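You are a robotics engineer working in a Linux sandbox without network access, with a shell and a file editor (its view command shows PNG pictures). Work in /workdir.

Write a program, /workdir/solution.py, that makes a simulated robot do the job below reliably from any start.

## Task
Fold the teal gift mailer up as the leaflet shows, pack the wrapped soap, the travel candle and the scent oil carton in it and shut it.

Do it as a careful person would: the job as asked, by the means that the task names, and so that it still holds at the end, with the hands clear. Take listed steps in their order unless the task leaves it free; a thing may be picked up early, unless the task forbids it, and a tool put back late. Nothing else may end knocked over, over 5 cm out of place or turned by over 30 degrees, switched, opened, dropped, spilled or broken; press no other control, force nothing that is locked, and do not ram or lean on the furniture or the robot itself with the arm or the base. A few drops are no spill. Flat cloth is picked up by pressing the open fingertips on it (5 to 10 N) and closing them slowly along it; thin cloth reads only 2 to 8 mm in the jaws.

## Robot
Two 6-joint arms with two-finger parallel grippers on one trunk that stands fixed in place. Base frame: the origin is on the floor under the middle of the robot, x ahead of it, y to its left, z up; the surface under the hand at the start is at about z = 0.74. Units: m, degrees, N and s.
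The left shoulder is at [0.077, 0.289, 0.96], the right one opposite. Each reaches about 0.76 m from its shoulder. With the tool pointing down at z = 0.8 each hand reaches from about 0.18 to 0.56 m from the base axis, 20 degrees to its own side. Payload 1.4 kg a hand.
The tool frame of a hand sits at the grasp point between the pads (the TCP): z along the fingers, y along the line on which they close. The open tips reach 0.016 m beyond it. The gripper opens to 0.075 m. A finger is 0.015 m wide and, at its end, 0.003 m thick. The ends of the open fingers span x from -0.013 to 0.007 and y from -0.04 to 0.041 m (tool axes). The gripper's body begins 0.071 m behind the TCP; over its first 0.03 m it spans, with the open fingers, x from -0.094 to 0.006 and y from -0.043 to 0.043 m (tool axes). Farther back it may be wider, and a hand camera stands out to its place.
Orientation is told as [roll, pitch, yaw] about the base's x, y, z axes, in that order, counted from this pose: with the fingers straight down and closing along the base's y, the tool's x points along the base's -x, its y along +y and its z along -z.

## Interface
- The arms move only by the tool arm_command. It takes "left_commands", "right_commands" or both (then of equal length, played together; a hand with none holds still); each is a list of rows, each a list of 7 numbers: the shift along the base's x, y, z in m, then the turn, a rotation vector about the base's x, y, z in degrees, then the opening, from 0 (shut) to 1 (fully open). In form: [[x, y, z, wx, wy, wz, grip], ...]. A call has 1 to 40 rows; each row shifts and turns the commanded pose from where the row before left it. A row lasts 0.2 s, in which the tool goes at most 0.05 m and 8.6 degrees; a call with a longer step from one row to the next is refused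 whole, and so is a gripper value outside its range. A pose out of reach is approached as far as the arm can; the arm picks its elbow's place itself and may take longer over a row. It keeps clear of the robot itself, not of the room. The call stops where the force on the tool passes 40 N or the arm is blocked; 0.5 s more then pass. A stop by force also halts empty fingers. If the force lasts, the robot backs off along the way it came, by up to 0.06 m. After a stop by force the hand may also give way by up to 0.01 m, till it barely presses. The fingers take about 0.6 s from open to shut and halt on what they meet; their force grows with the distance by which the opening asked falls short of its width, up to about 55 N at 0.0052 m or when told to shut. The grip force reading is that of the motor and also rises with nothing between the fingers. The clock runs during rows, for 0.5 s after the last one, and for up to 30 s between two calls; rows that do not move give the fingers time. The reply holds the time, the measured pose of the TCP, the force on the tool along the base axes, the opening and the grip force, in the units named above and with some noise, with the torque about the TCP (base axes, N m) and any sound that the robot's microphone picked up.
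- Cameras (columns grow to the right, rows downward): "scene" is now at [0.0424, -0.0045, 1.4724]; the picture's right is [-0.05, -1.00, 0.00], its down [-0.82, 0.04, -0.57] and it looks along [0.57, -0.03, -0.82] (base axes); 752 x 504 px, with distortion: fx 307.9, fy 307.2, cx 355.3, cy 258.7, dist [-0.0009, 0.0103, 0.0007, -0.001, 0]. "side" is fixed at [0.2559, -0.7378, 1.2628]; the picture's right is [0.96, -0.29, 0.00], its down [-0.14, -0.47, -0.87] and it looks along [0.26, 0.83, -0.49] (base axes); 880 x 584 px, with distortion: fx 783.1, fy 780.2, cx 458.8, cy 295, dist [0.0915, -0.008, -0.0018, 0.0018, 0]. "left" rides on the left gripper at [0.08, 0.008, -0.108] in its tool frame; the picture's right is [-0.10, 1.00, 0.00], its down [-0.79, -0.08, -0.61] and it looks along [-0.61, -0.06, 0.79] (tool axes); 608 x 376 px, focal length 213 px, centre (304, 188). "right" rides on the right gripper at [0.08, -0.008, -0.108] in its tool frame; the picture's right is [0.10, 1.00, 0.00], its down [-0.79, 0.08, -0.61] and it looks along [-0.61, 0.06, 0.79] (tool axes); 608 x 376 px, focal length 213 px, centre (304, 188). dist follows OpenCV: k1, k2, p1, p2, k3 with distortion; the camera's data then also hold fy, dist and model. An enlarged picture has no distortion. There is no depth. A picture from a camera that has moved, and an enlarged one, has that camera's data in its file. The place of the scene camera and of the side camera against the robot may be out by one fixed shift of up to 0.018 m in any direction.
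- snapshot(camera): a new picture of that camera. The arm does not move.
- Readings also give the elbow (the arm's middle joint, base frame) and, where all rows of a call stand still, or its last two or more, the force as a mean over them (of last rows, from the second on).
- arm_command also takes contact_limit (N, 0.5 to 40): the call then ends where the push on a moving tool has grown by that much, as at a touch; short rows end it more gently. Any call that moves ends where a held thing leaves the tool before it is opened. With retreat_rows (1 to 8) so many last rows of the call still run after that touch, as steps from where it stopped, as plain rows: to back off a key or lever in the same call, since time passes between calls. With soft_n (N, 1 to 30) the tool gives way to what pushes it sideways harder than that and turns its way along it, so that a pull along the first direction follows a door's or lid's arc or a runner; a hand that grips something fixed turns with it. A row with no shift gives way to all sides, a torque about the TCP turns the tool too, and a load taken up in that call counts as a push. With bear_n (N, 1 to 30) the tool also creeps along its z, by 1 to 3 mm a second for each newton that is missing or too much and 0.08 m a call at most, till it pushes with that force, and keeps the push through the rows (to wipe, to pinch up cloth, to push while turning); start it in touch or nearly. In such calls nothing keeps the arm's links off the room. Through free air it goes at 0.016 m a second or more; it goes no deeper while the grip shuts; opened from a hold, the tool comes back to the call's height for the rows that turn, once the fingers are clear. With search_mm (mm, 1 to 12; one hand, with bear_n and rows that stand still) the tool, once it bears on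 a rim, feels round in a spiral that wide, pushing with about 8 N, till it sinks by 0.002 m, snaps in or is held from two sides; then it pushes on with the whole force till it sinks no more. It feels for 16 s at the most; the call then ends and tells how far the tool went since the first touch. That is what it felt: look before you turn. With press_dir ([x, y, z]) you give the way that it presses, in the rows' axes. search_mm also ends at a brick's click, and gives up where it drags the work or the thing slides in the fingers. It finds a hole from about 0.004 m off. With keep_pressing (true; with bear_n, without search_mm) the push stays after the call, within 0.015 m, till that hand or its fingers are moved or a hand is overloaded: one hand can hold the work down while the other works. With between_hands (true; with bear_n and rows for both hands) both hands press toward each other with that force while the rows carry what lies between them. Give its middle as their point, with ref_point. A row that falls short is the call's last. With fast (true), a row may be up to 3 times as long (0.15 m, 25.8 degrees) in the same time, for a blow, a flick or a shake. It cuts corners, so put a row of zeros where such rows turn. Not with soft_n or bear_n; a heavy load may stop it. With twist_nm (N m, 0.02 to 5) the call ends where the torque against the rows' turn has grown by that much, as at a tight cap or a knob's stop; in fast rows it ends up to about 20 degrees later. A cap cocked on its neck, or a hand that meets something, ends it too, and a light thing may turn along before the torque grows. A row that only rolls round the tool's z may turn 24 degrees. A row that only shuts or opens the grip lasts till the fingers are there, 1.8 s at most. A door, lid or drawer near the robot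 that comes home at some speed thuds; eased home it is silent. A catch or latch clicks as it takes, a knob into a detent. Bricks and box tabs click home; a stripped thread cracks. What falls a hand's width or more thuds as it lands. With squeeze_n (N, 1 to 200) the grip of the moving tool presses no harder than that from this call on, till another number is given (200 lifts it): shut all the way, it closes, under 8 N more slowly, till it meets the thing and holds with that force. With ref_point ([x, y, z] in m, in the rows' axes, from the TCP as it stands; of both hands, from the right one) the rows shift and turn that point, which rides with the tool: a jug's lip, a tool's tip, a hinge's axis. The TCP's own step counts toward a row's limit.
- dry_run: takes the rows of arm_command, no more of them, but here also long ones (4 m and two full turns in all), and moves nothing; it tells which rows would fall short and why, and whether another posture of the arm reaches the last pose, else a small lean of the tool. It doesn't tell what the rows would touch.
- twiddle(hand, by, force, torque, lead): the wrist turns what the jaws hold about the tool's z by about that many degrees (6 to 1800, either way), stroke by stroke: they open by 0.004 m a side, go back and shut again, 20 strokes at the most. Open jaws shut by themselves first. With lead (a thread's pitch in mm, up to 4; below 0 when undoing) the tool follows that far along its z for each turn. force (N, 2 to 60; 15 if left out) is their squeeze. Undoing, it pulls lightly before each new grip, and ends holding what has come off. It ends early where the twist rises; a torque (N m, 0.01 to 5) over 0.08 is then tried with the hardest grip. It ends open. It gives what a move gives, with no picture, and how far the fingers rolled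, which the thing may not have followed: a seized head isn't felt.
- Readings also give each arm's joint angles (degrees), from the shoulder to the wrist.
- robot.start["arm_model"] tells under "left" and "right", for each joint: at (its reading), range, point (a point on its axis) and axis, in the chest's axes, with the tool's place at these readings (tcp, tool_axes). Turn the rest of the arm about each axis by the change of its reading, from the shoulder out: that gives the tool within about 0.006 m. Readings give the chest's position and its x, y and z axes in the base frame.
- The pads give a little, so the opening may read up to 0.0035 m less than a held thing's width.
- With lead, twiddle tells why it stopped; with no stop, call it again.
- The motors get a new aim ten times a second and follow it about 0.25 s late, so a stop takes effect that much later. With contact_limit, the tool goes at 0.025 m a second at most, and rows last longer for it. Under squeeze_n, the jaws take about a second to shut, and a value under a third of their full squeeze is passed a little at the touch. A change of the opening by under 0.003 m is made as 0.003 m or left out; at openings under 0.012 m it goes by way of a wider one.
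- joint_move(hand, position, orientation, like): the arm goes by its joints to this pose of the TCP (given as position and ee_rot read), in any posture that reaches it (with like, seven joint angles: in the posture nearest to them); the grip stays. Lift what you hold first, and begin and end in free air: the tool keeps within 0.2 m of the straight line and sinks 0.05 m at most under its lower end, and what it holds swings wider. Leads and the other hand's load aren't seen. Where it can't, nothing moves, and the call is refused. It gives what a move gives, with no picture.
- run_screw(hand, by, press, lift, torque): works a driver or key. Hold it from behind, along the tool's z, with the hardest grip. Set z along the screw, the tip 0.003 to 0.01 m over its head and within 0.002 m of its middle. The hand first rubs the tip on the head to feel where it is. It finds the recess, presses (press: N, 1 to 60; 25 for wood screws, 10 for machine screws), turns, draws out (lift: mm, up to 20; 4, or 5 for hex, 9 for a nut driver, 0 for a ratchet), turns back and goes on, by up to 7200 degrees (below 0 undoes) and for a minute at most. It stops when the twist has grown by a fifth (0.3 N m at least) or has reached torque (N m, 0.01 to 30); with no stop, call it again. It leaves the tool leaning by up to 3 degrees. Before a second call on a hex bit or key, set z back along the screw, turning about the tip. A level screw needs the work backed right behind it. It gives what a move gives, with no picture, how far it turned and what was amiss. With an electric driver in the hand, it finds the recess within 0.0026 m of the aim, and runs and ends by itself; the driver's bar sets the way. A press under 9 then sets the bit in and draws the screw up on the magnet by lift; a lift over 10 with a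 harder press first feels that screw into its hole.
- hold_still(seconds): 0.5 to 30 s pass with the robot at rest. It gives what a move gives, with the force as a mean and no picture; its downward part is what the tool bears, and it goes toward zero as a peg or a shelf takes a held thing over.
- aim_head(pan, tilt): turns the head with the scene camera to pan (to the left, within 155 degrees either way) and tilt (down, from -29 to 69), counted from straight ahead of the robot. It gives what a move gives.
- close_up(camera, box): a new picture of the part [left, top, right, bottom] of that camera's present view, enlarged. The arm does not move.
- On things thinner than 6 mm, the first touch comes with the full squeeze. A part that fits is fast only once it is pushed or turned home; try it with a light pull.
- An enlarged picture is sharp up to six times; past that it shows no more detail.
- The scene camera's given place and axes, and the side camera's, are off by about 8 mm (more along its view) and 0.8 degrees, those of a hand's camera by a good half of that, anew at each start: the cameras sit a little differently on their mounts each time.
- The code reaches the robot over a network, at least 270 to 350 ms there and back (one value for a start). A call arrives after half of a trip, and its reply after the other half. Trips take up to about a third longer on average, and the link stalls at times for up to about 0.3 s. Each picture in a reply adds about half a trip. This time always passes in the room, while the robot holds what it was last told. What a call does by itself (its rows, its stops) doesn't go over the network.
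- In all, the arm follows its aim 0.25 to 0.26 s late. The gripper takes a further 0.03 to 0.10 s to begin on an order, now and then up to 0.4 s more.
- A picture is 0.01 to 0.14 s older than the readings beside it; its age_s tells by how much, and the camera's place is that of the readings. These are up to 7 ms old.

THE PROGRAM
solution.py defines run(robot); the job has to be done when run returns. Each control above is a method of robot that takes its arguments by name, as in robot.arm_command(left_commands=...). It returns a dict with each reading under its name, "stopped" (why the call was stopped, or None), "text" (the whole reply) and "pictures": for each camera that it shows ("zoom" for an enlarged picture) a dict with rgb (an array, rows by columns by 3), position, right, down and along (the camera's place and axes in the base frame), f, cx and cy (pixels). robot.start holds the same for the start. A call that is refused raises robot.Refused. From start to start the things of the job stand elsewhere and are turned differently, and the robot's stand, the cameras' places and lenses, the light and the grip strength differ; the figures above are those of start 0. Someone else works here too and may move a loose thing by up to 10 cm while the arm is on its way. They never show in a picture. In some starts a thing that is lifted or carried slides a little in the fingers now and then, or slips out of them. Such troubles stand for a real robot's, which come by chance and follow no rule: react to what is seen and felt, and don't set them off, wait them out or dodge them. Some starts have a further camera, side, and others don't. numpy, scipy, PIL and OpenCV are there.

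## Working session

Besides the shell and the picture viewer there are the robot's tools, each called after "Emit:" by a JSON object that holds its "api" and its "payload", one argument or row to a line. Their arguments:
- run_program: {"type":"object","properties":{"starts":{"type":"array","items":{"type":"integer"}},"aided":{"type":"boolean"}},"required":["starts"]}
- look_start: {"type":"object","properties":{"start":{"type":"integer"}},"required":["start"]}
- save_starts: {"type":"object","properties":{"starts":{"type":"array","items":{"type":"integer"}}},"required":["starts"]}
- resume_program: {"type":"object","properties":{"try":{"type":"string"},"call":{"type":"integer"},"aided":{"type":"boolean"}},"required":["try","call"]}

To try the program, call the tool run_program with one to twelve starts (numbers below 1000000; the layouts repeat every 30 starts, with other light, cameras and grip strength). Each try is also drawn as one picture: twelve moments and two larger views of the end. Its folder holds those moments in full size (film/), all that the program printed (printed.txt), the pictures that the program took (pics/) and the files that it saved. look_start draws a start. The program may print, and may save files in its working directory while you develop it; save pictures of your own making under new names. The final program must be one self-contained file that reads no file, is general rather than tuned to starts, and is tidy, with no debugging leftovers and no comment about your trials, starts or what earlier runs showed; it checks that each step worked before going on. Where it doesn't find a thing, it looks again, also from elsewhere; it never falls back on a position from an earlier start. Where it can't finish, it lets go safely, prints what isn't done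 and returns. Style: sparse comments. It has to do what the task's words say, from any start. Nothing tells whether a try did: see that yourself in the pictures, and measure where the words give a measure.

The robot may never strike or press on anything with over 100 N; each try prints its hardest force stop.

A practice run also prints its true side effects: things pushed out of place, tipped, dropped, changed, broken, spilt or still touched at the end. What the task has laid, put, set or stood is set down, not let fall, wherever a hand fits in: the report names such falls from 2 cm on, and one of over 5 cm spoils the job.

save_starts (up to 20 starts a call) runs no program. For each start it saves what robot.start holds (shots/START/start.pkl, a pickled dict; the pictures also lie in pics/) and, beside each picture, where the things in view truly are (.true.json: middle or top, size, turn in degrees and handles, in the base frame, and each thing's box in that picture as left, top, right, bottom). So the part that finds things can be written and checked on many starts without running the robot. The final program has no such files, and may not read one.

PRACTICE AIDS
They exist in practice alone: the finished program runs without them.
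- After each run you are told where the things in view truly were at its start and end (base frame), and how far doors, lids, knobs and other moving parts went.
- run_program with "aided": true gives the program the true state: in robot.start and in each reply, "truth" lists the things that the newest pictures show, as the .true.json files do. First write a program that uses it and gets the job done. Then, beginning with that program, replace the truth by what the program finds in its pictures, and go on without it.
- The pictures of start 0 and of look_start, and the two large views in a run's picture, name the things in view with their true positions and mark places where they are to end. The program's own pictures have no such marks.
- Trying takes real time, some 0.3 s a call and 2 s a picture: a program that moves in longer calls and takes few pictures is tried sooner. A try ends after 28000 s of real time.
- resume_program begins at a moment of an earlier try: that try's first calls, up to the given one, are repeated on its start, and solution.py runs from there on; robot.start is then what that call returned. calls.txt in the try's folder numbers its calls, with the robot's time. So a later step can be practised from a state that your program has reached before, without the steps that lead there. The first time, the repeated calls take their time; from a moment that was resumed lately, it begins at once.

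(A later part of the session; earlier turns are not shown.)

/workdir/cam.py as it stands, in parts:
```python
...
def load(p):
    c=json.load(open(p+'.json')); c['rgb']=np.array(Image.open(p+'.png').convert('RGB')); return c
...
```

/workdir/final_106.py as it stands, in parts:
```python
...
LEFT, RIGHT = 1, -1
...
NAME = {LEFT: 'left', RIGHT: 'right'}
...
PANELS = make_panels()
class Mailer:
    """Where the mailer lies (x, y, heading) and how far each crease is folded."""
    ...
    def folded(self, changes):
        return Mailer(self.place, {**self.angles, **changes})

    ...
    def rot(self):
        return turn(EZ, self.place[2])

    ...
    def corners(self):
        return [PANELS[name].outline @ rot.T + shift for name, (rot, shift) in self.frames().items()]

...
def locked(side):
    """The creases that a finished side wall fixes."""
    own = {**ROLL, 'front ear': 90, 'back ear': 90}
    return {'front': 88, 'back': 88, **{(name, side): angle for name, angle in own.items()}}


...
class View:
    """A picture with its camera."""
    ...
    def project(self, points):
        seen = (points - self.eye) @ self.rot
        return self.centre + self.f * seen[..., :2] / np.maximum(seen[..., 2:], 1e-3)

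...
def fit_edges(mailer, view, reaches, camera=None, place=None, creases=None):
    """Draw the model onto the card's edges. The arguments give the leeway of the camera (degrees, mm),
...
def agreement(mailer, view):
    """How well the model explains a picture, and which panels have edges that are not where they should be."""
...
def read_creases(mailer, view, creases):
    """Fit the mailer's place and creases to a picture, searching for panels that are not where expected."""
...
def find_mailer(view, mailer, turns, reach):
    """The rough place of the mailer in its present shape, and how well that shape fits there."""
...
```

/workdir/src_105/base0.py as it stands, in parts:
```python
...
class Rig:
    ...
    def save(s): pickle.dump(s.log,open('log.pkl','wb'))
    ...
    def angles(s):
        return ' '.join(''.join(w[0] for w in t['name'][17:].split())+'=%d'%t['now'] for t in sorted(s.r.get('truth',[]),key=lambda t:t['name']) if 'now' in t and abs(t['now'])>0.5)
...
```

```bash
cd /workdir && cat src/c.py && cat src/g.py
```

```text
# ---------------------------------------------------------------- the mailer

CARD = 2.5
ROLL = {'outer': 90, 'top': 80, 'inner': 100}  # the creases of a finished side wall
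MOST = {'front': 108, 'back': 108, 'lid': 92, 'tuck': 90}  # how far creases can stand when left alone


class Panel:
    """A rigid piece of the blank. Its outline is given flat, and it folds up about its crease."""

    def __init__(self, parent, crease, outward, outline, creased, holes=()):
        self.parent = parent
        self.crease = vec(*crease, CARD / 2)
        self.outward = vec(*outward, 0)
        self.axis = np.cross(self.outward, EZ)
        outline = np.array(outline, float)
        hull = cv2.convexHull(outline.astype('float32'))[:, 0].astype(float)
        sides = np.roll(hull, -1, 0) - hull
        self.normals = sides[:, ::-1] * [1, -1] / np.linalg.norm(sides, axis=1)[:, None]
        self.limits = (self.normals * hull).sum(1)
        self.outline = np.c_[outline, np.full(len(outline), CARD / 2)]
        marks = []
        for loop, sign in [(outline, 1)] + [(np.array(h, float), -1) for h in holes]:
            sign *= np.sign(cv2.contourArea(loop.astype('float32'), True))
            for i, (a, b) in enumerate(zip(loop, np.roll(loop, -1, 0))):
                length = np.linalg.norm(b - a)
                normal = sign * (b - a)[::-1] * [1, -1] / length
                count = int(length / 5) if length > 6 else 0
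                cut = loop is not outline or i not in creased
                marks += [[*(a + (b - a) * (k + 0.5) / count), CARD / 2, *normal, 0, cut] for k in range(count)]
        self.marks = np.array(marks).reshape(-1, 7)
        self.spread = np.vstack([k * self.marks[::2, :3] + (1 - k) * self.outline.mean(0) for k in (1, 0.65, 0.3)])


def both_halves(half):
    return half + [(x, -y) for x, y in half[::-1]]


def make_panels():
    slots = [[(a * 17, b * 84.7), (a * 39.7, b * 84.7), (a * 39.7, b * 89.4), (a * 17, b * 89.4)]
             for a in (1, -1) for b in (1, -1)]
    panels = {
        'base': Panel(None, (0, 0), (1, 0), both_halves([(-54.1, 93.3), (54.1, 93.3)]), range(4), slots),
        'front': Panel('base', (-54.1, 0), (-1, 0), both_halves(
            [(-54.1, 91.1), (-108.7, 91.1), (-108.7, 10.8), (-103.3, 9.4), (-98.6, 3.5)]), (0, 8, 9)),
        'back': Panel('base', (54.1, 0), (1, 0), both_halves([(54.1, 91.1), (109.3, 91.1)]), range(4)),
        'lid': Panel('back', (108.7, 0), (1, 0), both_halves([(107.7, 83), (213.5, 83)]), range(4)),
        'tuck': Panel('lid', (212.3, 0), (1, 0), both_halves(
            [(212.3, 77.6), (239, 77.6), (248, 75.8), (255.3, 71), (260, 63.7), (261.8, 55)]), (11,))}
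    ear = [(57.3, 89.8), (57.3, 136.3), (61, 140.2), (91.2, 140.2), (105.3, 115), (107, 89.8)]
    for side in SIDES:
        for name, parent, crease, outline, creased in (
                ('front ear', 'front', 89.8, [(-x, y) for x, y in ear], (5,)),
                ('back ear', 'back', 89.8, ear, (5,)),
                ('outer', 'base', 93.3, [(55.3, 93.3), (55.3, 149.5), (-55.3, 149.5), (-55.3, 93.3)], (1, 3)),
                ('top', ('outer', side), 148.2, [(51, 147.1), (51, 156.3), (-51, 156.3), (-51, 147.1)], (1, 3)),
                ('inner', ('top', side), 155.1, [
                    (51, 155.1), (48.4, 208.8), (38.5, 208.8), (17.5, 208.8), (-17.5, 208.8), (-38.5, 208.8),
                    (-48.4, 208.8), (-51, 155.1)], (2, 4, 7)),
                ('wing', 'lid', 81.7, [
                    (111.3, 81.7), (112.5, 90), (116, 97), (121.5, 104.5), (130, 112.5), (141.5, 120),
                    (155.3, 128.3), (190.6, 128.3), (206.7, 81.7)], (8,))):
            panels[name, side] = Panel(
                parent, (0, side * crease), (0, side), [(x, side * y) for x, y in outline], creased)
    return panels


PANELS = make_panels()


class Mailer:
    """Where the mailer lies (x, y, heading) and how far each crease is folded."""

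    def __init__(self, place, angles=None):
        self.place = np.array(place, float)
        self.angles = dict(angles or {name: 0.0 for name in PANELS})

    def folded(self, changes):
        return Mailer(self.place, {**self.angles, **changes})

    @property
    def rot(self):
        return turn(EZ, self.place[2])

    def at(self, *point):
        return vec(*self.place[:2], TABLE) + self.rot @ vec(*point)

    def way(self, *direction):
        return self.rot @ vec(*direction)

    def local(self, point):
        return (point - self.at(0, 0, 0)) @ self.rot

    def frames(self):
        """For each panel, the rotation and shift that take its flat outline into the room."""
        frames = {'base': (self.rot, self.at(0, 0, 0))}
        for name, panel in PANELS.items():
            if panel.parent:
                rot, shift = frames[panel.parent]
                fold = turn(panel.axis, self.angles[name])
                frames[name] = rot @ fold, shift + rot @ (panel.crease - fold @ panel.crease)
        return frames

    def corners(self):
        return [PANELS[name].outline @ rot.T + shift for name, (rot, shift) in self.frames().items()]

    def surface(self):
        return np.vstack([PANELS[name].spread @ rot.T + shift for name, (rot, shift) in self.frames().items()])

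    def exposed(self):
        """The panels whose edges are not covered by others."""
        covered = [(ear, s) for s in SIDES if self.stands(s) for ear in ('front ear', 'back ear')]
        return [name for name in PANELS if name not in covered + ['base'] * bool(self.angles['front'] > 60)]

    def rolled(self, side):
        """The angle of a side's inner wall against the table."""
        return sum(self.angles[name, side] for name in ROLL)

    def stands(self, side):
        """Whether a side wall stays upright, which it only does with its tabs in their slots."""
        return self.angles['outer', side] > 75


def locked(side):
    """The creases that a finished side wall fixes."""
    own = {**ROLL, 'front ear': 90, 'back ear': 90}
    return {'front': 88, 'back': 88, **{(name, side): angle for name, angle in own.items()}}


def carried_by(name):
    """A panel and all that hangs on it."""
    return [name] + [n for child, p in PANELS.items() if p.parent == name for n in carried_by(child)]


# ---------------------------------------------------------------- handling the card


def jut(rot, direction):
    """How far the end of a finger stands out from its middle in a direction."""
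    x, _, z = direction @ rot
    return max(6.2 * x, -4.5 * x) + 1.3 * (1 - z)


def pressing(point, rot, force=0.0):
    return Way(point + jut(rot, -EZ) * EZ, rot, 0, -force * EZ)


def behind(mailer, name, point, rot, push=0.0, draw=0.0, clear=0.0):
    """A fingertip on the outside of a panel, pushing it in and toward its crease."""
    (axes, shift), outward = mailer.frames()[name], PANELS[name].outward
    normal = axes[:, 2]
    return Way(axes @ vec(*point, 0) + shift - (jut(rot, normal) + clear) * normal, rot, 0,
               push * normal - draw * axes @ outward)


def moment(name, angle, rest):
    """Roughly what it takes, in N mm, to bend a crease from its rest to an angle."""
    kind = name if isinstance(name, str) else name[0]
    limit = {'front': 230, 'back': 230, 'lid': 170, 'tuck': 140, 'front ear': 50, 'back ear': 50}.get(kind, 105)
    return limit * np.clip((angle - rest) / max(12, 0.7 * rest), 0, 1)


def rest_after(peak):
    """The angle to which a crease springs back."""
    return max(0.0, 0.6 * (peak - 16))


def first_fit(options, margin):
    """The first option with a good margin of reach, or else the best one."""
    best = (-np.inf, None)
    for option in options:
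        best = max(best, (margin(option), option), key=lambda pair: pair[0])
        if best[0] > 6:
            break
    if best[0] < 2: say('   posture', best[1] if isinstance(best[1], tuple) else '', best[0])  # dev
    return best[1]


class Handler(Station):
    untouched = False  # nothing has been folded since the last look
    room = 16  # how much bare table the folding needs round the blank

    def easiest(self, side, options, ways):
        return first_fit(options, lambda option: min(map(self.hands.arms[side].margin, ways(option))))

    def stance(self, side, postures, point, force=0.0, height=CARD):
        """Tool axes with which a fingertip can bear on a point of the mailer."""
        m = self.mailer
        return m.rot @ posture(*self.easiest(
            side, postures, lambda p: [pressing(m.at(*point, height), m.rot @ posture(*p), force)]))

    def travel(self, side, way, height=90):
        """Go to a waypoint by way of a safe height, slowing down toward the end."""
        tip, rot = self.hands.pose(side)
        level = max(TABLE + height, min(tip[2], way.tip[2]))
        drop = max(0, level - way.tip[2])
        self.hands.move({side: [Way((*tip[:2], max(level, tip[2])), rot, self.hands.gaps[side]), way.but(drop * EZ)]
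                         + [way.but(z * EZ) for z in (26, 13, 5, 0) if z < drop]}, rest=2)
        self.hands.trim(side)
        if self.untouched:
            self.confirm()

    def press(self, spots, force):
        """Set fingertips on the card and bear down: spots gives a point and tool axes for each hand."""
        for side, (point, rot) in spots.items():
            self.travel(side, pressing(point + 8 * EZ, rot))
        self.hands.move({s: [pressing(p - 2 * EZ, rot)] * 2 + [pressing(p, rot, force)]
                         for s, (p, rot) in spots.items()}, step=8)

    def hold(self, side, point, postures, force, height=CARD):
        self.press({side: (self.mailer.at(*point, height), self.stance(side, postures, point, force, height))}, force)

    def lift_off(self, *sides, height=30):
        ways = {s: Way(*self.hands.pose(s), self.hands.gaps[s]) for s in sides}
        self.hands.move({s: [way, way.but(height * EZ)] for s, way in ways.items()})

    def pry(self, side, name, edge, span, rot, top):
        """Bend a flat flap up with one hand: one finger bears on the card behind the crease, the
        other takes the flap by its cut edge, and the hand rocks over the first."""
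        hands, panel = self.hands, PANELS[name]
        out, axis = self.mailer.rot @ panel.outward, self.mailer.rot @ panel.axis
        pivot = self.mailer.at(*edge, CARD + jut(rot, -EZ)) - span * out

        def rocked(angle, lift, gap, inner=0.0, outer=0.0):
            half = turn(axis, angle) @ out * (gap / 2 + 1)
            return Way(pivot + half + lift * EZ, turn(axis, angle) @ rot, gap,
                       -(inner + outer) * EZ, (inner - outer) * np.cross(half, EZ))

        wide = span + 5
        self.travel(side, rocked(-2.3, 6, wide))
        hands.move({side: [rocked(-2.3, -2, wide)] * 2 + [rocked(-2.3, 0, wide, 22, 5)]}, step=6)
        hands.move({side: rocked(-2.3, 0, span - 1, 22, 5).but(gap=0)}, squeeze_n=12, rest=7)
        tr(self, f'pinched {hands.gap(side):.1f}', side)  # dev
        if hands.gap(side) < span - 15:
            self.room += 6 * (name == ('inner', RIGHT))
            raise Halted('the edge is not in the jaws')
        hands.move({side: [rocked(a, 0, span - 1, 25, -min(3, a / 4)).but(gap=0) for a in np.linspace(0, top, 8)]})
        tr(self, f'rocked {hands.gap(side):.1f}', side)  # dev
        hands.move({side: [rocked(top, 0, span - 1, 12).but(gap=span + 12)] * 2 + [
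            rocked(top / 2, 0, span + 12, 4), rocked(top / 2, 50, span + 12)]}, squeeze_n=200)

    def sweep(self, side, path, angles, most=4.0):
        """Follow path(angle, extra push) through the angles, pushing harder where the fingertip falls behind."""
        extra, self.untouched = 0.0, False
        for start, end in zip(angles, angles[1:]):
            steps = np.linspace(start, end, 4)[1:]
            for _ in range(3):
                self.hands.move({side: [path(a, extra) for a in steps]}, step=12)
                way = path(end, 0.0)
                lag = (way.tip - self.hands.tip(side)) @ unit(path(end, 1.0).force - way.force)
                extra, steps = np.clip(extra + 0.15 * lag, 0, most), [end]
                trace(self, f'  a{end:.0f} extra {extra:.1f}', side, way)  # dev
                if lag < 5:
                    break

    def follow(self, side, ways, most, gain=0.11, near=5.5):
        """Take the fingertip through the waypoints, with more force where it is held back. Returns its last lag."""
        hands, extra, self.untouched = self.hands, np.zeros(3), False
        for way in ways:
            for _ in range(3):
                hands.move({side: way.but(force=way.force + extra)}, step=10)
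                lag = way.tip - hands.tip(side)
                extra = np.clip(extra + gain * lag, -most, most)
                trace(self, f'  gap {way.gap:.0f} extra {extra @ self.mailer.rot}', side, way)  # dev
                if np.linalg.norm(lag) < near:
                    break
            if np.linalg.norm(lag) > 16:
                break
        return np.linalg.norm(lag)

    def on_wall(self, side, place, lean, down=0.0):
        """Jaws shut on the top of a side wall."""
        m, along = Mailer(place), -12 if self.mailer.angles['wing', side] < 45 else -19
        return Way(m.at(along, 90 * side, 39), m.rot @ posture(lean), 0, -down * EZ)

    def grip_wall(self, side, down, *places):
        """Take the box by a side wall, in a way that also suits these other places."""
        place, leans = self.mailer.place, (33, 39, 44, 27) if self.mailer.angles['wing', side] < 45 else (40, 45, 36)
        lean = self.easiest(side, leans, lambda b: [self.on_wall(side, p, b, down) for p in (place, *places)])
        way = self.on_wall(side, place, lean)
        self.travel(side, way.but(38 * EZ, gap=30), height=110)
        self.hands.move({side: way.but(gap=30)}, step=15, rest=1)
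        self.hands.move({side: way}, squeeze_n=25, rest=5)
        if not 6 < self.hands.gap(side) < 12:
            self.attend(side)
            raise Halted('the wall is not in the jaws')
        self.hands.move({side: self.on_wall(side, place, lean, down)}, step=8)
        return lean

    def let_go_wall(self, side):
        way = Way(*self.hands.pose(side), 28)
        self.hands.move({side: [way.but(gap=0), way, way, way.but(-45 * way.rot[:, 2]), way.but(
            -45 * way.rot[:, 2] + 50 * EZ)]}, step=20, squeeze_n=200)

    def slide_box(self, route):
        """Slide the box along a list of places, held by a side wall."""
        side = max(filter(self.mailer.stands, SIDES),
                   key=lambda s: min(self.hands.arms[s].margin(self.on_wall(s, p, 36)) for p in (route[0], route[-1])))
        lean = self.grip_wall(side, 1.0, route[-1])
        self.hands.move({side: [self.on_wall(side, p, lean, 1.0) for p in route]}, step=15, rest=2)
        self.let_go_wall(side)
        self.mailer.place = route[-1].copy()

    def slide_blank(self, route, force=6):
        """Slide the unfolded mailer along a list of places, with a fingertip on each side panel."""
        def ways(side, lean, places):
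            rot = posture(lean[0], side * lean[1], side * lean[2])
            return [pressing(Mailer(place).at(-10, 118 * side, CARD), rot, force) for place in places]

        def margin(side, lean):
            places = route[::2] + route[-1:]
            return min(self.hands.arms[side].margin(way, Mailer(place, self.mailer.angles).surface())
                       for place, way in zip(places, ways(side, lean, places)))

        leans = ((10, 15, 0), (15, 30, -45), (25, 38, -45), (0, 15, -60), (-12, 15, -80), (-22, 10, -80))
        paths = {s: ways(s, first_fit(leans, lambda lean: margin(s, lean)), route) for s in SIDES}
        self.press({s: (self.mailer.at(-10, 118 * s, CARD), path[0].rot) for s, path in paths.items()}, force)
        drag = 0.42 * force + 2
        self.hands.move({s: [b.but(force=b.force + drag * unit(b.tip - a.tip)) for a, b in zip(path, path[1:])]
                         for s, path in paths.items()}, step=15, rest=1)
        self.lift_off(*SIDES)
        self.mailer.place = route[-1].copy()

    def route(self, ideal, room, slack=1.5):
        """A way over the bare table to the best place for the work, or None if the mailer lies well enough.
        Each row of ideal gives a y, and the x and heading that suit the arms there."""
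        m, table = self.mailer, self.table
        foot = m.local(m.surface())
        foot = foot[foot[:, 2] < 65]
        shift, (ys, xs, headings) = np.mean([arm.shift for arm in self.hands.arms.values()], 0), np.array(ideal).T
        fingers = [vec(x, 222 * side, 0) for side in SIDES if not m.stands(side) for x in (-25, 5)]

        def clearance(place, extra=()):
            return table.clearance(np.vstack([foot, *extra]) @ turn(EZ, place[2]).T + place)

        def cost(place):
            x, y = place[:2] - shift[:2]
            overhang = max(0, table.edge + 95 - place[0])
            return (((x - np.interp(y, ys, xs)) / 22) ** 2 + ((place[2] - np.interp(y, ys, headings)) / 4.5) ** 2
                    + ((y - ys[0]) / 60) ** 2 + (overhang / 8) ** 2)

        now, cramped = clearance(m.place), max(0, 0.75 * room - clearance(m.place, fingers))
        places = np.mgrid[340:500:8, 20:360:8, -6:26:2].reshape(3, -1).T.astype(float)
        for goal in sorted(places, key=cost):
            if cost(m.place) + cramped / 2 < 1.15 * cost(goal) + slack:
                return None
            for detour in (0, 40, 80, 130) if clearance(goal, fingers) >= room else ():
                stops = [m.place, m.place + detour * EY, goal + detour * EY, goal]
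                route = [m.place] + [p for a, b in zip(stops, stops[1:]) for p in np.linspace(
                    a, b, int(np.ceil(np.linalg.norm((b - a) * [1, 1, 3]) / 25)) + 1)[1:]]
                if min(map(clearance, route)) >= min(now - 3, 8):
                    return route
        return None
```

```bash
cd /workdir && cat > rp259.py <<'E'
import json, sys, importlib.util
import numpy as np
from PIL import Image
spec=importlib.util.spec_from_file_location('S',sys.argv[1] if len(sys.argv)>1 else 'final_106.py'); S=importlib.util.module_from_spec(spec); spec.loader.exec_module(S)
globals().update({k:v for k,v in vars(S).items() if not k.startswith('__')})
np.set_printoptions(suppress=True,precision=1,linewidth=200)
D='runs/106_start259/pics/'
def pic(n):
    d=json.load(open(D+n+'.json')); d['rgb']=np.asarray(Image.open(D+n+'.png').convert('RGB')); d.setdefault('f',d.get('fx')); return d
def short(n): return n if isinstance(n,str) else NAME[n[1]][0].upper()+''.join(w[:2] for w in n[0].split())
def fmt(a): return ' '.join(f'{short(k)}={v:.0f}' for k,v in a.items() if abs(v)>1.6)
sc=View(pic('003_scene')); m,score=find_mailer(sc,Mailer((400,100,0)),range(-180,180,4),450)
v=View(pic('004_zoom')); rot,eye=v.rot,v.eye
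fit_edges(m,v,[20,12,8,6],place=(20,20,5)); print(fit_edges(m,v,[8,5,3,2,2],camera=(1,10)))
HT,HS=v.rot@rot.T,v.eye-eye
def cv(n):
    v=View(pic(n)); v.rot,v.eye=HT@v.rot,v.eye+HS; return v
cre=[n for n in PANELS if n!='base']
def draw(m,v,name):
    im=(255*(v.rgb/255)**.6).astype('uint8').copy()
    for c in m.corners(): cv2.polylines(im,[np.round(v.project(c)).astype('int32')],True,(255,0,0),1)
    Image.fromarray(im).save(name)
def look(m,n):
    v=cv(n); m=read_creases(m,v,cre); sh=fit_edges(m,v,[2],place=(.1,.1,.1)); print(n,m.place,np.round(sh,2),fmt(m.angles),agreement(m,v)[0]); draw(m,v,f'/tmp/rp_{n}.png'); return m
v=cv('220_zoom')
m=Mailer(m.place).folded({'front':85,'back':85,('front ear',-1):88,('back ear',-1):88,('inner',-1):15,('inner',1):12})
m=find_mailer(v,m,range(-30,31,3),200)[0]
m=look(m,'220_zoom')
m.angles.update(locked(RIGHT))
m=look(m,'291_zoom')
m1=look(m,'299_zoom')
m.angles.update(locked(RIGHT))
m2=look(m,'299_zoom')
E
python3 rp259.py && python3 -c "
from PIL import Image
ims=[Image.open(f'/tmp/rp_{n}_zoom.png') for n in (291,299)]
m=Image.new('RGB',(sum(i.width for i in ims),ims[0].height)); x=0
for i in ims: m.paste(i,(x,0)); x+=i.width
m.save('/tmp/rp.png')"; grep -n "" runs/106_start259/calls.txt | sed -n 178,216p | cut -c1-100
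```

```text
(np.float64(0.9559585492227979), 369)
220_zoom [389.7 193.7  10.5] [  0.9 376. ] front=81 back=83 lid=3 Lfrea=-20 Lbaea=-12 Lin=13 Lwi=10 Rfrea=84 Rbaea=83 Rto=4 Rin=34 284.3108150781633
291_zoom [390.7 200.9  10.3] [  0.9 314. ] front=81 back=82 lid=2 Lfrea=-20 Lbaea=-11 Lin=13 Lwi=9 Rfrea=78 Rbaea=43 Rou=50 Rto=44 Rin=74 235.1420479777281
299_zoom [401.5 205.5  12.4] [  0.9 344. ] front=81 back=81 lid=3 Lfrea=-20 Lbaea=-11 Lto=2 Lin=12 Lwi=11 Rfrea=80 Rbaea=64 Rou=50 Rto=45 Rin=74 Rwi=2 249.98008343007564
299_zoom [401.5 205.6  12.4] [  0.9 342. ] front=81 back=81 lid=3 Lfrea=-20 Lbaea=-11 Lto=2 Lin=13 Lwi=11 Rfrea=95 Rbaea=52 Rou=50 Rto=45 Rin=74 Rwi=2 245.54804268169522
178:178 461.2 s arm_command
179:179 464.2 s arm_command
180:180 466.5 s arm_command
181:181 466.8 s close_up
182:182 471.7 s arm_command
183:183 472.0 s close_up
184:184 475.8 s arm_command
185:185 480.9 s arm_command
186:186 481.2 s close_up
187:187 483.0 s arm_command
188:188 484.5 s arm_command
189:189 485.9 s arm_command
190:190 491.8 s arm_command
191:191 493.3 s arm_command
192:192 494.7 s arm_command
193:193 496.7 s arm_command
194:194 498.1 s arm_command
195:195 501.0 s arm_command
196:196 504.7 s arm_command
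197:197 506.7 s arm_command
198:198 509.6 s arm_command
199:199 514.4 s arm_command
200:200 516.7 s arm_command
201:201 518.1 s arm_command
202:202 520.0 s arm_command
203:203 521.5 s arm_command
204:204 524.4 s arm_command
205:205 526.8 s arm_command
206:206 530.5 s arm_command
207:207 532.1 s arm_command
208:208 533.8 s arm_command
209:209 534.8 s arm_command
210:210 536.3 s arm_command
211:211 537.6 s arm_command
212:212 539.4 s arm_command
213:213 540.7 s arm_command
214:214 542.4 s arm_command
215:215 543.5 s arm_command
216:216 544.5 s arm_command
```

View /tmp/rp.png

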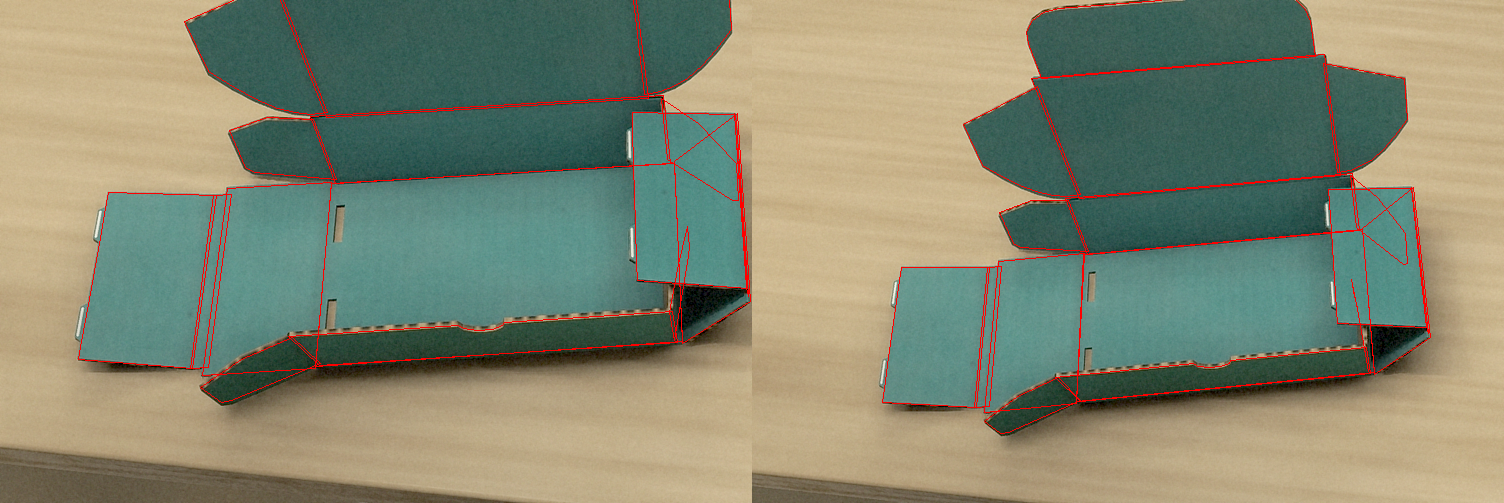

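```bash
cd /workdir && cat src/b.py && cat > solution.py <<'E'
def run(robot):
    print(robot.start['text'])
    for cam in ('side', 'scene'):
        robot.snapshot(camera=cam)
E
```

```text
# ---------------------------------------------------------------- arms

JOINTS = [0, 1, 3, 4, 5, 6]
STIFFNESS = np.radians([80e3, 80e3, 80e3, 10e3, 10e3, 10e3])  # N mm per degree
FRICTION = vec(400, 600, 600, 80, 80, 80)  # N mm
GIVE = 0.08  # how much the links yield under load, as a share of what the motors show
STRAIGHT_ELBOW = 30
TIP = vec(-2.5, 0, 16)  # middle of the fingers' end, in the tool frame
FULL_GAP = 75.0
# Boxes round the gripper's body, the wrist, the camera's stalk and the camera, from the fingertip in tool axes.
BULK = np.array([[(-94, -43, -115), (10, 43, -72)], [(-80, -38, -270), (-4, 38, -115)],
                 [(9, -10, -140), (80, 10, -112)], [(74, -24, -160), (115, 24, -120)]])


class Arm:
    """Kinematics of one arm: as the motors read it, and as it truly stands."""

    def __init__(self, start, side):
        model = start['arm_model'][NAME[side]]
        chest = np.array(start['chest position'])
        self.side = side
        self.zero = np.array(model['at'])[JOINTS]
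        self.range = np.array(model['range'])[JOINTS]
        self.limits = np.maximum(self.range.T + [[2], [-2]], vec(-180, -180, STRAIGHT_ELBOW, -180, -180, -180))
        self.points = 1e3 * (np.array(model['point'])[JOINTS] + chest)
        self.axes = [unit(a) for a in np.array(model['axis'])[JOINTS]]
        self.tcp = 1e3 * (np.array(model['tcp']) + chest)
        self.tool = Rotation.from_matrix(np.array(model['tool_axes']).T).as_matrix()
        self.offsets, self.shift = np.zeros(6), np.zeros(3)
        self.lens_turn, self.lens_shift = np.zeros(3), np.zeros(3)

    def read(self, q):
        """Fingertip, tool axes, Jacobian (per degree) and joint places for these joint angles."""
        rot, move, axes, points = np.eye(3), np.zeros(3), [], []
        for axis, point, angle in zip(self.axes, self.points, q - self.zero):
            axes.append(rot @ axis)
            points.append(rot @ point + move)
            step = turn(axis, angle)
            move = move + rot @ (point - step @ point)
            rot = rot @ step
        axes, points = np.array(axes), np.array(points)
        tip = rot @ (self.tcp + self.tool @ TIP) + move
        jacobian = np.vstack([np.radians(np.cross(axes, tip - points).T), axes.T])
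        return tip, rot @ self.tool, jacobian, points

    def true(self, q):
        tip, rot, jacobian, points = self.read(q + self.offsets)
        return tip + self.shift, rot, jacobian, points + self.shift

    def solve(self, model, tip, rot, q, limits=None):
        """Joint angles for a pose. Where they would pass their limits, the hand leans to keep its tip in place."""
        low, high = self.range.T if limits is None else limits
        q = np.clip(q, low, high)
        for _ in range(30):
            at, axes, jacobian, _ = model(q)
            turns = vec(0.3, 0.15, 0.3)[:, None] * rot.T
            jacobian = np.vstack([jacobian[:3], turns @ jacobian[3:], 0.02 * np.eye(6)])
            error = np.r_[tip - at, turns @ to_rotvec(rot @ axes.T), np.zeros(6)]
            step = np.linalg.lstsq(jacobian, error, rcond=None)[0]
            if (q + step < low).any() or (q + step > high).any():
                step = lsq_linear(jacobian, error, (low - q, high - q), method='bvls').x
            q = q + step * min(1, 25 / (abs(step).max() + 1e-9))
            if abs(step).max() < 0.01:
                break
        return q

    def guess(self, tip):
        out = tip - self.points[0]
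        swing = -self.side * np.degrees(np.arctan2(out[1], out[0]))
        return vec(swing, 35, 90, 40, 90, swing)

    def nearest(self, tip, rot):
        return self.read(self.solve(self.read, tip, rot, self.guess(tip), self.limits))[:2]

    def yielding(self, q, way):
        jacobian = self.true(q)[2]
        return (1 + GIVE) * (np.degrees(jacobian[:3].T) @ way.force + jacobian[3:].T @ way.moment) / STIFFNESS

    def aim(self, way):
        """The joint angles at a waypoint, and those to command so that the hand exerts its load there."""
        q = self.solve(self.true, way.tip, way.rot, self.guess(way.tip), self.limits)
        q = self.solve(self.true, way.tip, way.rot, q, self.limits - self.yielding(q, way))
        return q, np.clip(q + self.yielding(q, way), *self.limits)

    def margin(self, way, obstacles=np.zeros((1, 3))):
        """How comfortably a waypoint is reached, roughly in degrees; negative if it is not."""
        q, told = self.aim(way)
        tip, rot, _, _ = self.true(q)
        miss = np.linalg.norm(np.r_[tip - way.tip, to_rotvec(rot @ way.rot.T)])
        near = ((obstacles - tip) @ rot)[:, None]
        room = np.maximum(BULK[:, 0] - near, near - BULK[:, 1]).max(2).min()
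        tip, rot, _, points = self.read(told)
        body = [tip + rot @ p for p in ([105, 0, -140], [-42, 0, -110], [-42, 0, -210])] + [points[3]]
        slab = min(max(p[0] - 140, p[2] - 880) - r for p, r in zip(body, (25, 65, 40, 45)))
        pole = min(np.hypot(*p[:2]) for p in body) - 130
        return min(abs(told - self.limits).min() - miss, slab / 2, pole / 2, room / 1.5)


class Way:
    """A waypoint: true fingertip place, tool axes, finger gap, and the load to exert there."""

    def __init__(self, tip, rot, gap=0.0, force=(0, 0, 0), moment=(0, 0, 0)):
        self.tip, self.rot, self.gap = np.array(tip, float), rot, gap
        self.force, self.moment = np.array(force, float), np.array(moment, float)

    def but(self, shift=0.0, **changes):
        return Way(**{**vars(self), 'tip': self.tip + shift, **changes})


def difference(start, end):
    """The shift of the TCP and the turn that lead from one pose to another."""
    return np.r_[end[0] - start[0] - (end[1] - start[1]) @ TIP, to_rotvec(end[1] @ start[1].T)]


def between(start, end, share):
    return start[0] + share * (end[0] - start[0]), from_rotvec(share * to_rotvec(end[1] @ start[1].T)) @ start[1]


class Hands:
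    """Moves both hands by true poses, and keeps track of what the robot was told."""

    carrying, clicks = False, 0

    def __init__(self, robot):
        self.robot = robot
        self.state = dict(robot.start)
        self.arms = {s: Arm(robot.start, s) for s in SIDES}
        self.told = {s: self.reading(s) for s in SIDES}
        self.gaps = {s: self.gap(s) for s in SIDES}
        self.trims = {s: 1 for s in SIDES}
        self.goals = {}

    def note(self, reply):
        self.state.update(reply)
        self.clicks += str(reply.get('heard')).count('click')
        return reply

    def reading(self, side):
        rot = Rotation.from_euler('xyz', self.state[NAME[side] + '_ee_rot'], degrees=True).as_matrix() @ DOWN
        return 1e3 * np.array(self.state[NAME[side] + '_position']) + rot @ TIP, rot

    def gap(self, side):
        return min(FULL_GAP, 1e3 * self.state[NAME[side] + '_finger_gap'])

    def joints(self, side):
        arm = self.arms[side]
        return arm.solve(arm.read, *self.reading(side), np.array(self.state[NAME[side] + '_joint angles'])[JOINTS])

    def lag(self, side):
        arm, q = self.arms[side], self.joints(side)
        return q, arm.solve(arm.read, *self.told[side], q) - q

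    def pose(self, side):
        q, lag = self.lag(side)
        return self.arms[side].true(q - GIVE * lag)[:2]

    def tip(self, side):
        return self.pose(side)[0]

    def force(self, side):
        """What the fingertip exerts, from how far the soft joints lag behind their aim."""
        q, lag = self.lag(side)
        lever = np.degrees(self.arms[side].true(q)[2][:3].T)
        return np.linalg.lstsq(lever / FRICTION[:, None], STIFFNESS * lag / FRICTION, rcond=None)[0]

    def rows(self, paths, step):
        """The commanded poses and gaps, row by row, each with the number of its waypoint."""
        def longest(pairs, step, angle):
            steps = np.array([difference(a, b) for a, b in pairs]).reshape(-1, 2, 3)
            return (np.linalg.norm(steps, axis=2) / [step, angle]).max()

        rows, poses = [], dict(self.told)
        for leg in range(max(map(len, paths.values()))):
            ways = {s: path[min(leg, len(path) - 1)] for s, path in paths.items()}
            ends = {s: self.arms[s].read(self.arms[s].aim(way)[1])[:2] for s, way in ways.items()}
            least = int(longest([(poses[s], ends[s]) for s in paths], step, 8)) + 1
            for count in range(least, 4 * least + 4):
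                lines = {s: [poses[s]] + [self.arms[s].nearest(*between(poses[s], ends[s], k / count))
                                          for k in range(1, count)] + [ends[s]] for s in paths}
                if longest([pair for line in lines.values() for pair in zip(line, line[1:])], 49, 8.5) < 1:
                    break
            else:
                raise Halted('there is no smooth way')
            rows += [(leg, {s: (lines[s][k + 1], np.clip(ways[s].gap, 0, FULL_GAP)) for s in paths})
                     for k in range(count)]
            poses.update(ends)
        return rows

    def play(self, rows, **options):
        """One call of the robot. Returns how many rows were done, and why it ended early if it did."""
        sides, commands = list(rows[0][1]), {}
        poses = {s: [self.told[s]] + [row[s][0] for _, row in rows] for s in sides}
        for s in sides:
            commands[NAME[s] + '_commands'] = [
                [*(difference(a, b) / [1e3, 1e3, 1e3, 1, 1, 1]).tolist(), float(row[s][1] / FULL_GAP)]
                for a, b, (_, row) in zip(poses[s], poses[s][1:], rows)]
        idle = {s: self.reading(s) for s in SIDES if s not in sides}
        try:
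            reply = self.note(self.robot.arm_command(**commands, **options))
        except self.robot.Refused as why:
            raise Halted(f'refused: {why}')
        short = {s: why for s in sides for key, why in reply.items() if key.startswith(NAME[s] + ' hand out of reach')}
        trouble = reply['stopped'] or ' '.join(short.values())
        numbers = re.findall(r'row (\d+)', trouble)
        done = min([int(n) for n in numbers] + [len(rows)])
        for s in sides:
            self.told[s], self.gaps[s] = rows[done - 1][1][s]
        for s, why in short.items():
            length = np.linalg.norm(difference(*poses[s][done - 1:done + 1])[:3])
            lack = 1e3 * float((re.findall(r'short by ([\d.]+) m', why) or [0])[0])
            self.told[s], self.trims[s] = between(*poses[s][done - 1:done + 1], max(0, 1 - lack / (length + 0.1))), 0
        for s in SIDES if reply['stopped'] else ():
            self.told[s], self.trims[s] = idle.get(s) or self.reading(s), 0
        return done, trouble

    def move(self, paths, step=35.0, rest=0, patience=3, **options):
        """Play a path (or one waypoint) for each hand named."""
        paths = {s: p if isinstance(p, list) else [p] for s, p in paths.items()}
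        bearing = [s for s, goal in self.goals.items() if any(way.force[2] < -10 for way in [goal] + paths.get(s, []))]
        self.goals.update({s: path[-1] for s, path in paths.items()})
        rows = self.rows(paths, step)
        rows += rows[-1:] * rest
        for first in range(0, len(rows), 40):
            done, trouble = self.play(rows[first:first + 40], **options)
            # Card sliding out of the jaws stops a call, and so may the friction in an arm that bears down hard.
            # Any stop takes the load off both hands.
            strained = [s for s in bearing if re.search(NAME[s] + r' hand\): the force .* at 4[0-5] N', trouble)]
            if patience and (strained or 'left the tool' in trouble and not self.carrying):
                paths = {s: paths.get(s, [])[rows[first + done - 1][0]:] or [goal] for s, goal in self.goals.items()}
                paths.update({s: [way.but(force=0.85 * way.force) for way in paths[s]] for s in strained})
                return self.move(paths, step, rest, patience - 1, **options)
            if trouble:
                raise Halted(trouble)

    def trim(self, side):
        """With the hand at rest in free air, correct the record of what it was told."""
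        self.trims[side] += 1
        self.told[side] = between(self.told[side], self.reading(side), max(1 / self.trims[side], 0.1))
```

Emit:
{"api": "resume_program", "payload": {
  "try": "106_start259",
  "call": 210
}}

```text
start 259: the program ran to its end; ended at 537 s after 2 calls; force stops 1, the hardest at 40 N; side effects: gift mailer is still touched; gift mailer right side is still touched; gift mailer right inner is still touched; picture: runs/107_start259/film.png
truly, at the start (base frame, m): teal gift mailer middle [0.44, 0.225, 0.741], turned -78.0 degrees; wrapped soap middle [0.534, -0.101, 0.759], turned 95.0 degrees; teal gift mailer inside top [0.443, 0.226, 0.743], turned -78.0 degrees; travel candle middle [0.444, -0.1, 0.761], turned 92.0 degrees; scent oil carton middle [0.359, -0.109, 0.761], turned 87.0 degrees; teal gift mailer front wall middle [0.36, 0.207, 0.741], turned to 0.0 degrees (shut 90.0, open 0.0); gift goods board middle [0.444, -0.104, 0.744], turned 92.0 degrees; teal gift mailer left front ear middle [0.337, 0.318, 0.741], turned to -0.0 degrees (shut 90.0, open 0.0); teal gift mailer right front ear middle [0.386, 0.097, 0.741], turned to -0.0 degrees (shut 90.0, open 0.0); teal gift mailer left outer wall middle [0.413, 0.343, 0.741], turned to -0.0 degrees (shut 90.0, open 0.0); teal gift mailer left wall top middle [0.407, 0.373, 0.741], turned to 0.0 degrees (shut 90.0, open 0.0); teal gift mailer right outer wall middle [0.466, 0.107, 0.741], turned to -0.0 degrees (shut 90.0, open 0.0); teal gift mailer right inner wall middle [0.479, 0.047, 0.741], turned to 0.0 degrees (shut 90.0, open 0.0); teal gift mailer back wall middle [0.519, 0.243, 0.741], turned to -0.0 degrees (shut 90.0, open 0.0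); teal gift mailer left inner wall middle [0.4, 0.403, 0.741], turned to 0.0 degrees (shut 90.0, open 0.0); teal gift mailer right wall top middle [0.472, 0.077, 0.741], turned to 0.0 degrees (shut 90.0, open 0.0)
truly, at the end (base frame, m): teal gift mailer middle [0.408, 0.195, 0.741], turned -80.0 degrees; wrapped soap middle [0.534, -0.101, 0.759], turned 95.0 degrees; teal gift mailer inside top [0.412, 0.195, 0.743], turned -80.0 degrees; travel candle middle [0.444, -0.099, 0.761], turned 92.0 degrees; scent oil carton middle [0.359, -0.109, 0.761], turned 87.0 degrees; teal gift mailer right inner wall middle [0.424, 0.109, 0.771], turned to 106.2 degrees (shut 90.0, open 0.0); teal gift mailer right outer wall middle [0.425, 0.103, 0.769], turned to 90.5 degrees (shut 90.0, open 0.0); teal gift mailer right front ear middle [0.391, 0.1, 0.77], turned to 90.0 degrees (shut 90.0, open 0.0); teal gift mailer right wall top middle [0.424, 0.107, 0.797], turned to 74.1 degrees (shut 90.0, open 0.0); teal gift mailer right back ear middle [0.457, 0.112, 0.77], turned to 90.0 degrees (shut 90.0, open 0.0); teal gift mailer front wall middle [0.352, 0.184, 0.768], turned to 82.6 degrees (shut 90.0, open 0.0); teal gift mailer left front ear middle [0.323, 0.293, 0.766], turned to -21.4 degrees (shut 90.0, open 0.0); teal gift mailer left outer wall middle [0.387, 0.314, 0.742], turned to 0.9 degrees (shut 90.0, open 0.0); teal gift mailer back wall middle [0.464, 0.205, 0.769], turned to 83.6 degrees (shut 90.0, open 0.0); teal gift mailer right lid wing middle [0.49, 0.106, 0.849], turned to 0.0 degrees (shut 90.0, open 0.0); teal gift mailer left wall top middle [0.381, 0.344, 0.742], turned to 0.5 degrees (shut 90.0, open 0.0)
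truly, parts that move: teal gift mailer front wall turns from 90 (shut) to 0 (open) degrees: 0 at the start, 0 to 149.4 on the way, 82.6 at the end; teal gift mailer left front ear turns from 90 (shut) to 0 (open) degrees: -0 at the start, -34.6 to -0 on the way, -21.4 at the end; teal gift mailer right front ear turns from 90 (shut) to 0 (open) degrees: -0 at the start, -34.6 to 168.9 on the way, 90 at the end; teal gift mailer left outer wall turns from 90 (shut) to 0 (open) degrees: -0 at the start, -0.1 to 0.9 on the way, 0.9 at the end; teal gift mailer left wall top turns from 90 (shut) to 0 (open) degrees: 0 at the start, 0 to 2.7 on the way, 0.5 at the end; teal gift mailer right outer wall turns from 90 (shut) to 0 (open) degrees: -0 at the start, -0.1 to 90.5 on the way, 90.5 at the end; teal gift mailer right inner wall turns from 90 (shut) to 0 (open) degrees: 0 at the start, 0 to 134.6 on the way, 106.2 at the end; teal gift mailer back wall turns from 90 (shut) to 0 (open) degrees: -0 at the start, -0.1 to 148.2 on the way, 83.6 at the end
clock: 536.3
left_position: [0.3731, 0.2366, 0.7577]
left_ee_rot: [-13.3, -23.1, 8.8]
left_contact_force: [0.5, 0.5, 5.3]
left_moment: [-0.06, -0.03, -0.01]
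left_finger_gap: 0.0
left_finger_force: 35.3
left_joint angles: [5.8, 22.3, 0.0, 139.4, -7.3, 82.8, 13.5]
left_elbow: [0.179, 0.2881, 1.2039]
left hand out of reach, approached as far as the arm can: row 3 (row 3: the arm would meet the other arm; short by 0.008 m and 1.0 degrees)
right_position: [0.4081, 0.1146, 0.7787]
right_ee_rot: [-18.8, -28.0, 18.7]
right_contact_force: [1.1, 2.3, 9.0]
right_moment: [0.67, 0.42, -0.14]
right_finger_gap: 0.0192
right_finger_force: 16.3
right_joint angles: [56.8, 77.6, 0.0, 27.5, 64.7, 121.9, 39.9]
right_elbow: [0.212, -0.0681, 1.017]
left joints allow a turn about the tool's z of: [0.0, -90.0]
chest position: [-0.0, -0.0, 0.96]
chest axes: [[1.0, 0.0, 0.0002], [0.0, 1.0, 0.0], [-0.0002, 0.0, 1.0]]
head pan, tilt: [6.1, 60.1]
stops so far: 1, the hardest at 40 N
```

```bash
cd /workdir && cp final_106.py solution.py && cp -r src src_106 && cat src/a.py && cat ed.py && cat s.py
```

```text
"""Fold the gift mailer, pack the three goods and shut it.

Lengths are in mm, angles in degrees, forces in N. The mailer's own frame has its origin on
the table under the middle of the base, X toward the lid and Y to the left.
"""
import copy
import re
from collections import Counter

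import cv2
import numpy as np
from scipy.ndimage import map_coordinates
from scipy.optimize import lsq_linear
from scipy.spatial.transform import Rotation

TABLE = 740.0
LEFT, RIGHT = 1, -1
SIDES = (LEFT, RIGHT)
NAME = {LEFT: 'left', RIGHT: 'right'}
EX, EY, EZ = np.eye(3)
DOWN = np.diag([-1.0, 1.0, -1.0])


class GiveUp(Exception):
    """The job cannot be carried on."""


class Halted(Exception):
    """A step did not go as planned and has to be begun again."""


def vec(*values):
    return np.array(values, float)


def sin(angle):
    return np.sin(np.radians(angle))


def cos(angle):
    return np.cos(np.radians(angle))


def unit(v):
    return np.asarray(v, float) / np.linalg.norm(v)


def wrap(angle, period=360):
    return (angle + period / 2) % period - period / 2


def turn(axis, angle):
    """Rotation matrix about a unit axis."""
    x, y, z = axis
    k = np.array([[0, -z, y], [z, 0, -x], [-y, x, 0]])
    return np.eye(3) + sin(angle) * k + (1 - cos(angle)) * k @ k


def from_rotvec(v):
    return Rotation.from_rotvec(v, degrees=True).as_matrix()


def to_rotvec(rot):
    return Rotation.from_matrix(rot).as_rotvec(degrees=True)


def sub(f,a,b,n=1):
    s=open('/workdir/src/'+f).read(); assert s.count(a)>=1,(f,a); open('/workdir/src/'+f,'w').write(s.replace(a,b) if n==0 else s.replace(a,b,n))
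def cut(f,a,b,new):
    s=open('/workdir/src/'+f).read(); i=s.index(a); k=s.index(b,i) if b else len(s); open('/workdir/src/'+f,'w').write(s[:i]+new+s[k:])
import sys,glob,re
for d in sorted(glob.glob(f'runs/{sys.argv[1]}*')):
    L=open(d+'/printed.txt').read().splitlines(); out=[]
    for l in L:
        if l.startswith('=='): w=l.split(); out.append(f'{w[1]}@{w[3]}')
        elif 'HALTED' in l: out.append('['+l.strip()[7:70]+']')
        elif l.startswith(('Not done','The mailer','END','GIVEUP','Trace')) or 'Error' in l: out.append('\n   '+l[:170])
        elif l.startswith('   posture'): out.append('<p'+l.split()[-1]+'>')
    print(d[5:],' '.join(out),'t=',(re.findall(r't=(\d+)',' '.join(L)) or [0])[-1])
```

```bash
cd /workdir && cat > solution.py <<'E'
def run(robot):
    print('\n'.join(l for l in robot.start['text'].splitlines() if not l.startswith(('chest','head')) and 'moment' not in l and 'elbow' not in l))
E
```

```text
(no output)
```

Emit:
{"api": "resume_program", "payload": {
  "try": "106_start259",
  "call": 207
}}

```text
start 259: the program ran to its end; ended at 532 s after 0 calls; force stops 1, the hardest at 40 N; side effects: gift mailer is still touched; gift mailer right side is still touched; gift mailer right inner is still touched; picture: runs/108_start259/film.png
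truly, at the start (base frame, m): teal gift mailer middle [0.44, 0.225, 0.741], turned -78.0 degrees; wrapped soap middle [0.534, -0.101, 0.759], turned 95.0 degrees; teal gift mailer inside top [0.443, 0.226, 0.743], turned -78.0 degrees; travel candle middle [0.444, -0.1, 0.761], turned 92.0 degrees; scent oil carton middle [0.359, -0.109, 0.761], turned 87.0 degrees; teal gift mailer front wall middle [0.36, 0.207, 0.741], turned to 0.0 degrees (shut 90.0, open 0.0); gift goods board middle [0.444, -0.104, 0.744], turned 92.0 degrees; teal gift mailer left front ear middle [0.337, 0.318, 0.741], turned to -0.0 degrees (shut 90.0, open 0.0); teal gift mailer right front ear middle [0.386, 0.097, 0.741], turned to -0.0 degrees (shut 90.0, open 0.0); teal gift mailer left outer wall middle [0.413, 0.343, 0.741], turned to -0.0 degrees (shut 90.0, open 0.0); teal gift mailer left wall top middle [0.407, 0.373, 0.741], turned to 0.0 degrees (shut 90.0, open 0.0); teal gift mailer right outer wall middle [0.466, 0.107, 0.741], turned to -0.0 degrees (shut 90.0, open 0.0); teal gift mailer right inner wall middle [0.479, 0.047, 0.741], turned to 0.0 degrees (shut 90.0, open 0.0); teal gift mailer back wall middle [0.519, 0.243, 0.741], turned to -0.0 degrees (shut 90.0, open 0.0); teal gift mailer left inner wall middle [0.4, 0.403, 0.741], turned to 0.0 degrees (shut 90.0, open 0.0); teal gift mailer right wall top middle [0.472, 0.077, 0.741], turned to 0.0 degrees (shut 90.0, open 0.0)
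truly, at the end (base frame, m): teal gift mailer middle [0.408, 0.195, 0.741], turned -80.0 degrees; wrapped soap middle [0.534, -0.101, 0.759], turned 95.0 degrees; teal gift mailer inside top [0.412, 0.195, 0.743], turned -80.0 degrees; travel candle middle [0.444, -0.099, 0.761], turned 92.0 degrees; scent oil carton middle [0.359, -0.109, 0.761], turned 87.0 degrees; teal gift mailer right inner wall middle [0.424, 0.109, 0.771], turned to 106.9 degrees (shut 90.0, open 0.0); teal gift mailer right outer wall middle [0.425, 0.103, 0.769], turned to 90.5 degrees (shut 90.0, open 0.0); teal gift mailer right front ear middle [0.391, 0.1, 0.77], turned to 90.0 degrees (shut 90.0, open 0.0); teal gift mailer right wall top middle [0.424, 0.107, 0.797], turned to 73.4 degrees (shut 90.0, open 0.0); teal gift mailer right back ear middle [0.457, 0.112, 0.77], turned to 90.0 degrees (shut 90.0, open 0.0); teal gift mailer front wall middle [0.351, 0.184, 0.768], turned to 82.6 degrees (shut 90.0, open 0.0); teal gift mailer left front ear middle [0.323, 0.293, 0.766], turned to -21.4 degrees (shut 90.0, open 0.0); teal gift mailer left outer wall middle [0.387, 0.314, 0.742], turned to 0.9 degrees (shut 90.0, open 0.0); teal gift mailer back wall middle [0.464, 0.205, 0.769], turned to 83.6 degrees (shut 90.0, open 0.0); teal gift mailer right lid wing middle [0.49, 0.106, 0.849], turned to 0.0 degrees (shut 90.0, open 0.0); teal gift mailer left wall top middle [0.381, 0.344, 0.742], turned to 0.5 degrees (shut 90.0, open 0.0)
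truly, parts that move: teal gift mailer front wall turns from 90 (shut) to 0 (open) degrees: 0 at the start, 0 to 149.4 on the way, 82.6 at the end; teal gift mailer left front ear turns from 90 (shut) to 0 (open) degrees: -0 at the start, -34.6 to -0 on the way, -21.4 at the end; teal gift mailer right front ear turns from 90 (shut) to 0 (open) degrees: -0 at the start, -34.6 to 168.9 on the way, 90 at the end; teal gift mailer left outer wall turns from 90 (shut) to 0 (open) degrees: -0 at the start, -0.1 to 0.9 on the way, 0.9 at the end; teal gift mailer left wall top turns from 90 (shut) to 0 (open) degrees: 0 at the start, 0 to 2.7 on the way, 0.5 at the end; teal gift mailer right outer wall turns from 90 (shut) to 0 (open) degrees: -0 at the start, -0.1 to 90.5 on the way, 90.5 at the end; teal gift mailer right inner wall turns from 90 (shut) to 0 (open) degrees: 0 at the start, 0 to 134.6 on the way, 106.9 at the end; teal gift mailer back wall turns from 90 (shut) to 0 (open) degrees: -0 at the start, -0.1 to 148.2 on the way, 83.6 at the end
clock: 532.1
left_position: [0.369, 0.237, 0.7551]
left_ee_rot: [-12.7, -22.0, 8.7]
left_contact_force: [-1.1, 0.5, 20.7]
left_finger_gap: 0.0
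left_finger_force: 35.3
left_joint angles: [6.0, 22.7, 0.0, 139.2, -6.2, 83.1, 13.7]
right_position: [0.4071, 0.1156, 0.7784]
right_ee_rot: [-17.3, -27.0, 17.4]
right_contact_force: [-1.3, -3.0, 10.3]
right_finger_gap: 0.0179
right_finger_force: 26.6
right_joint angles: [56.4, 78.6, 0.0, 25.0, 66.4, 120.2, 40.5]
right joints allow a turn about the tool's z of: [80.0, 0.0]
stops so far: 1, the hardest at 40 N
```

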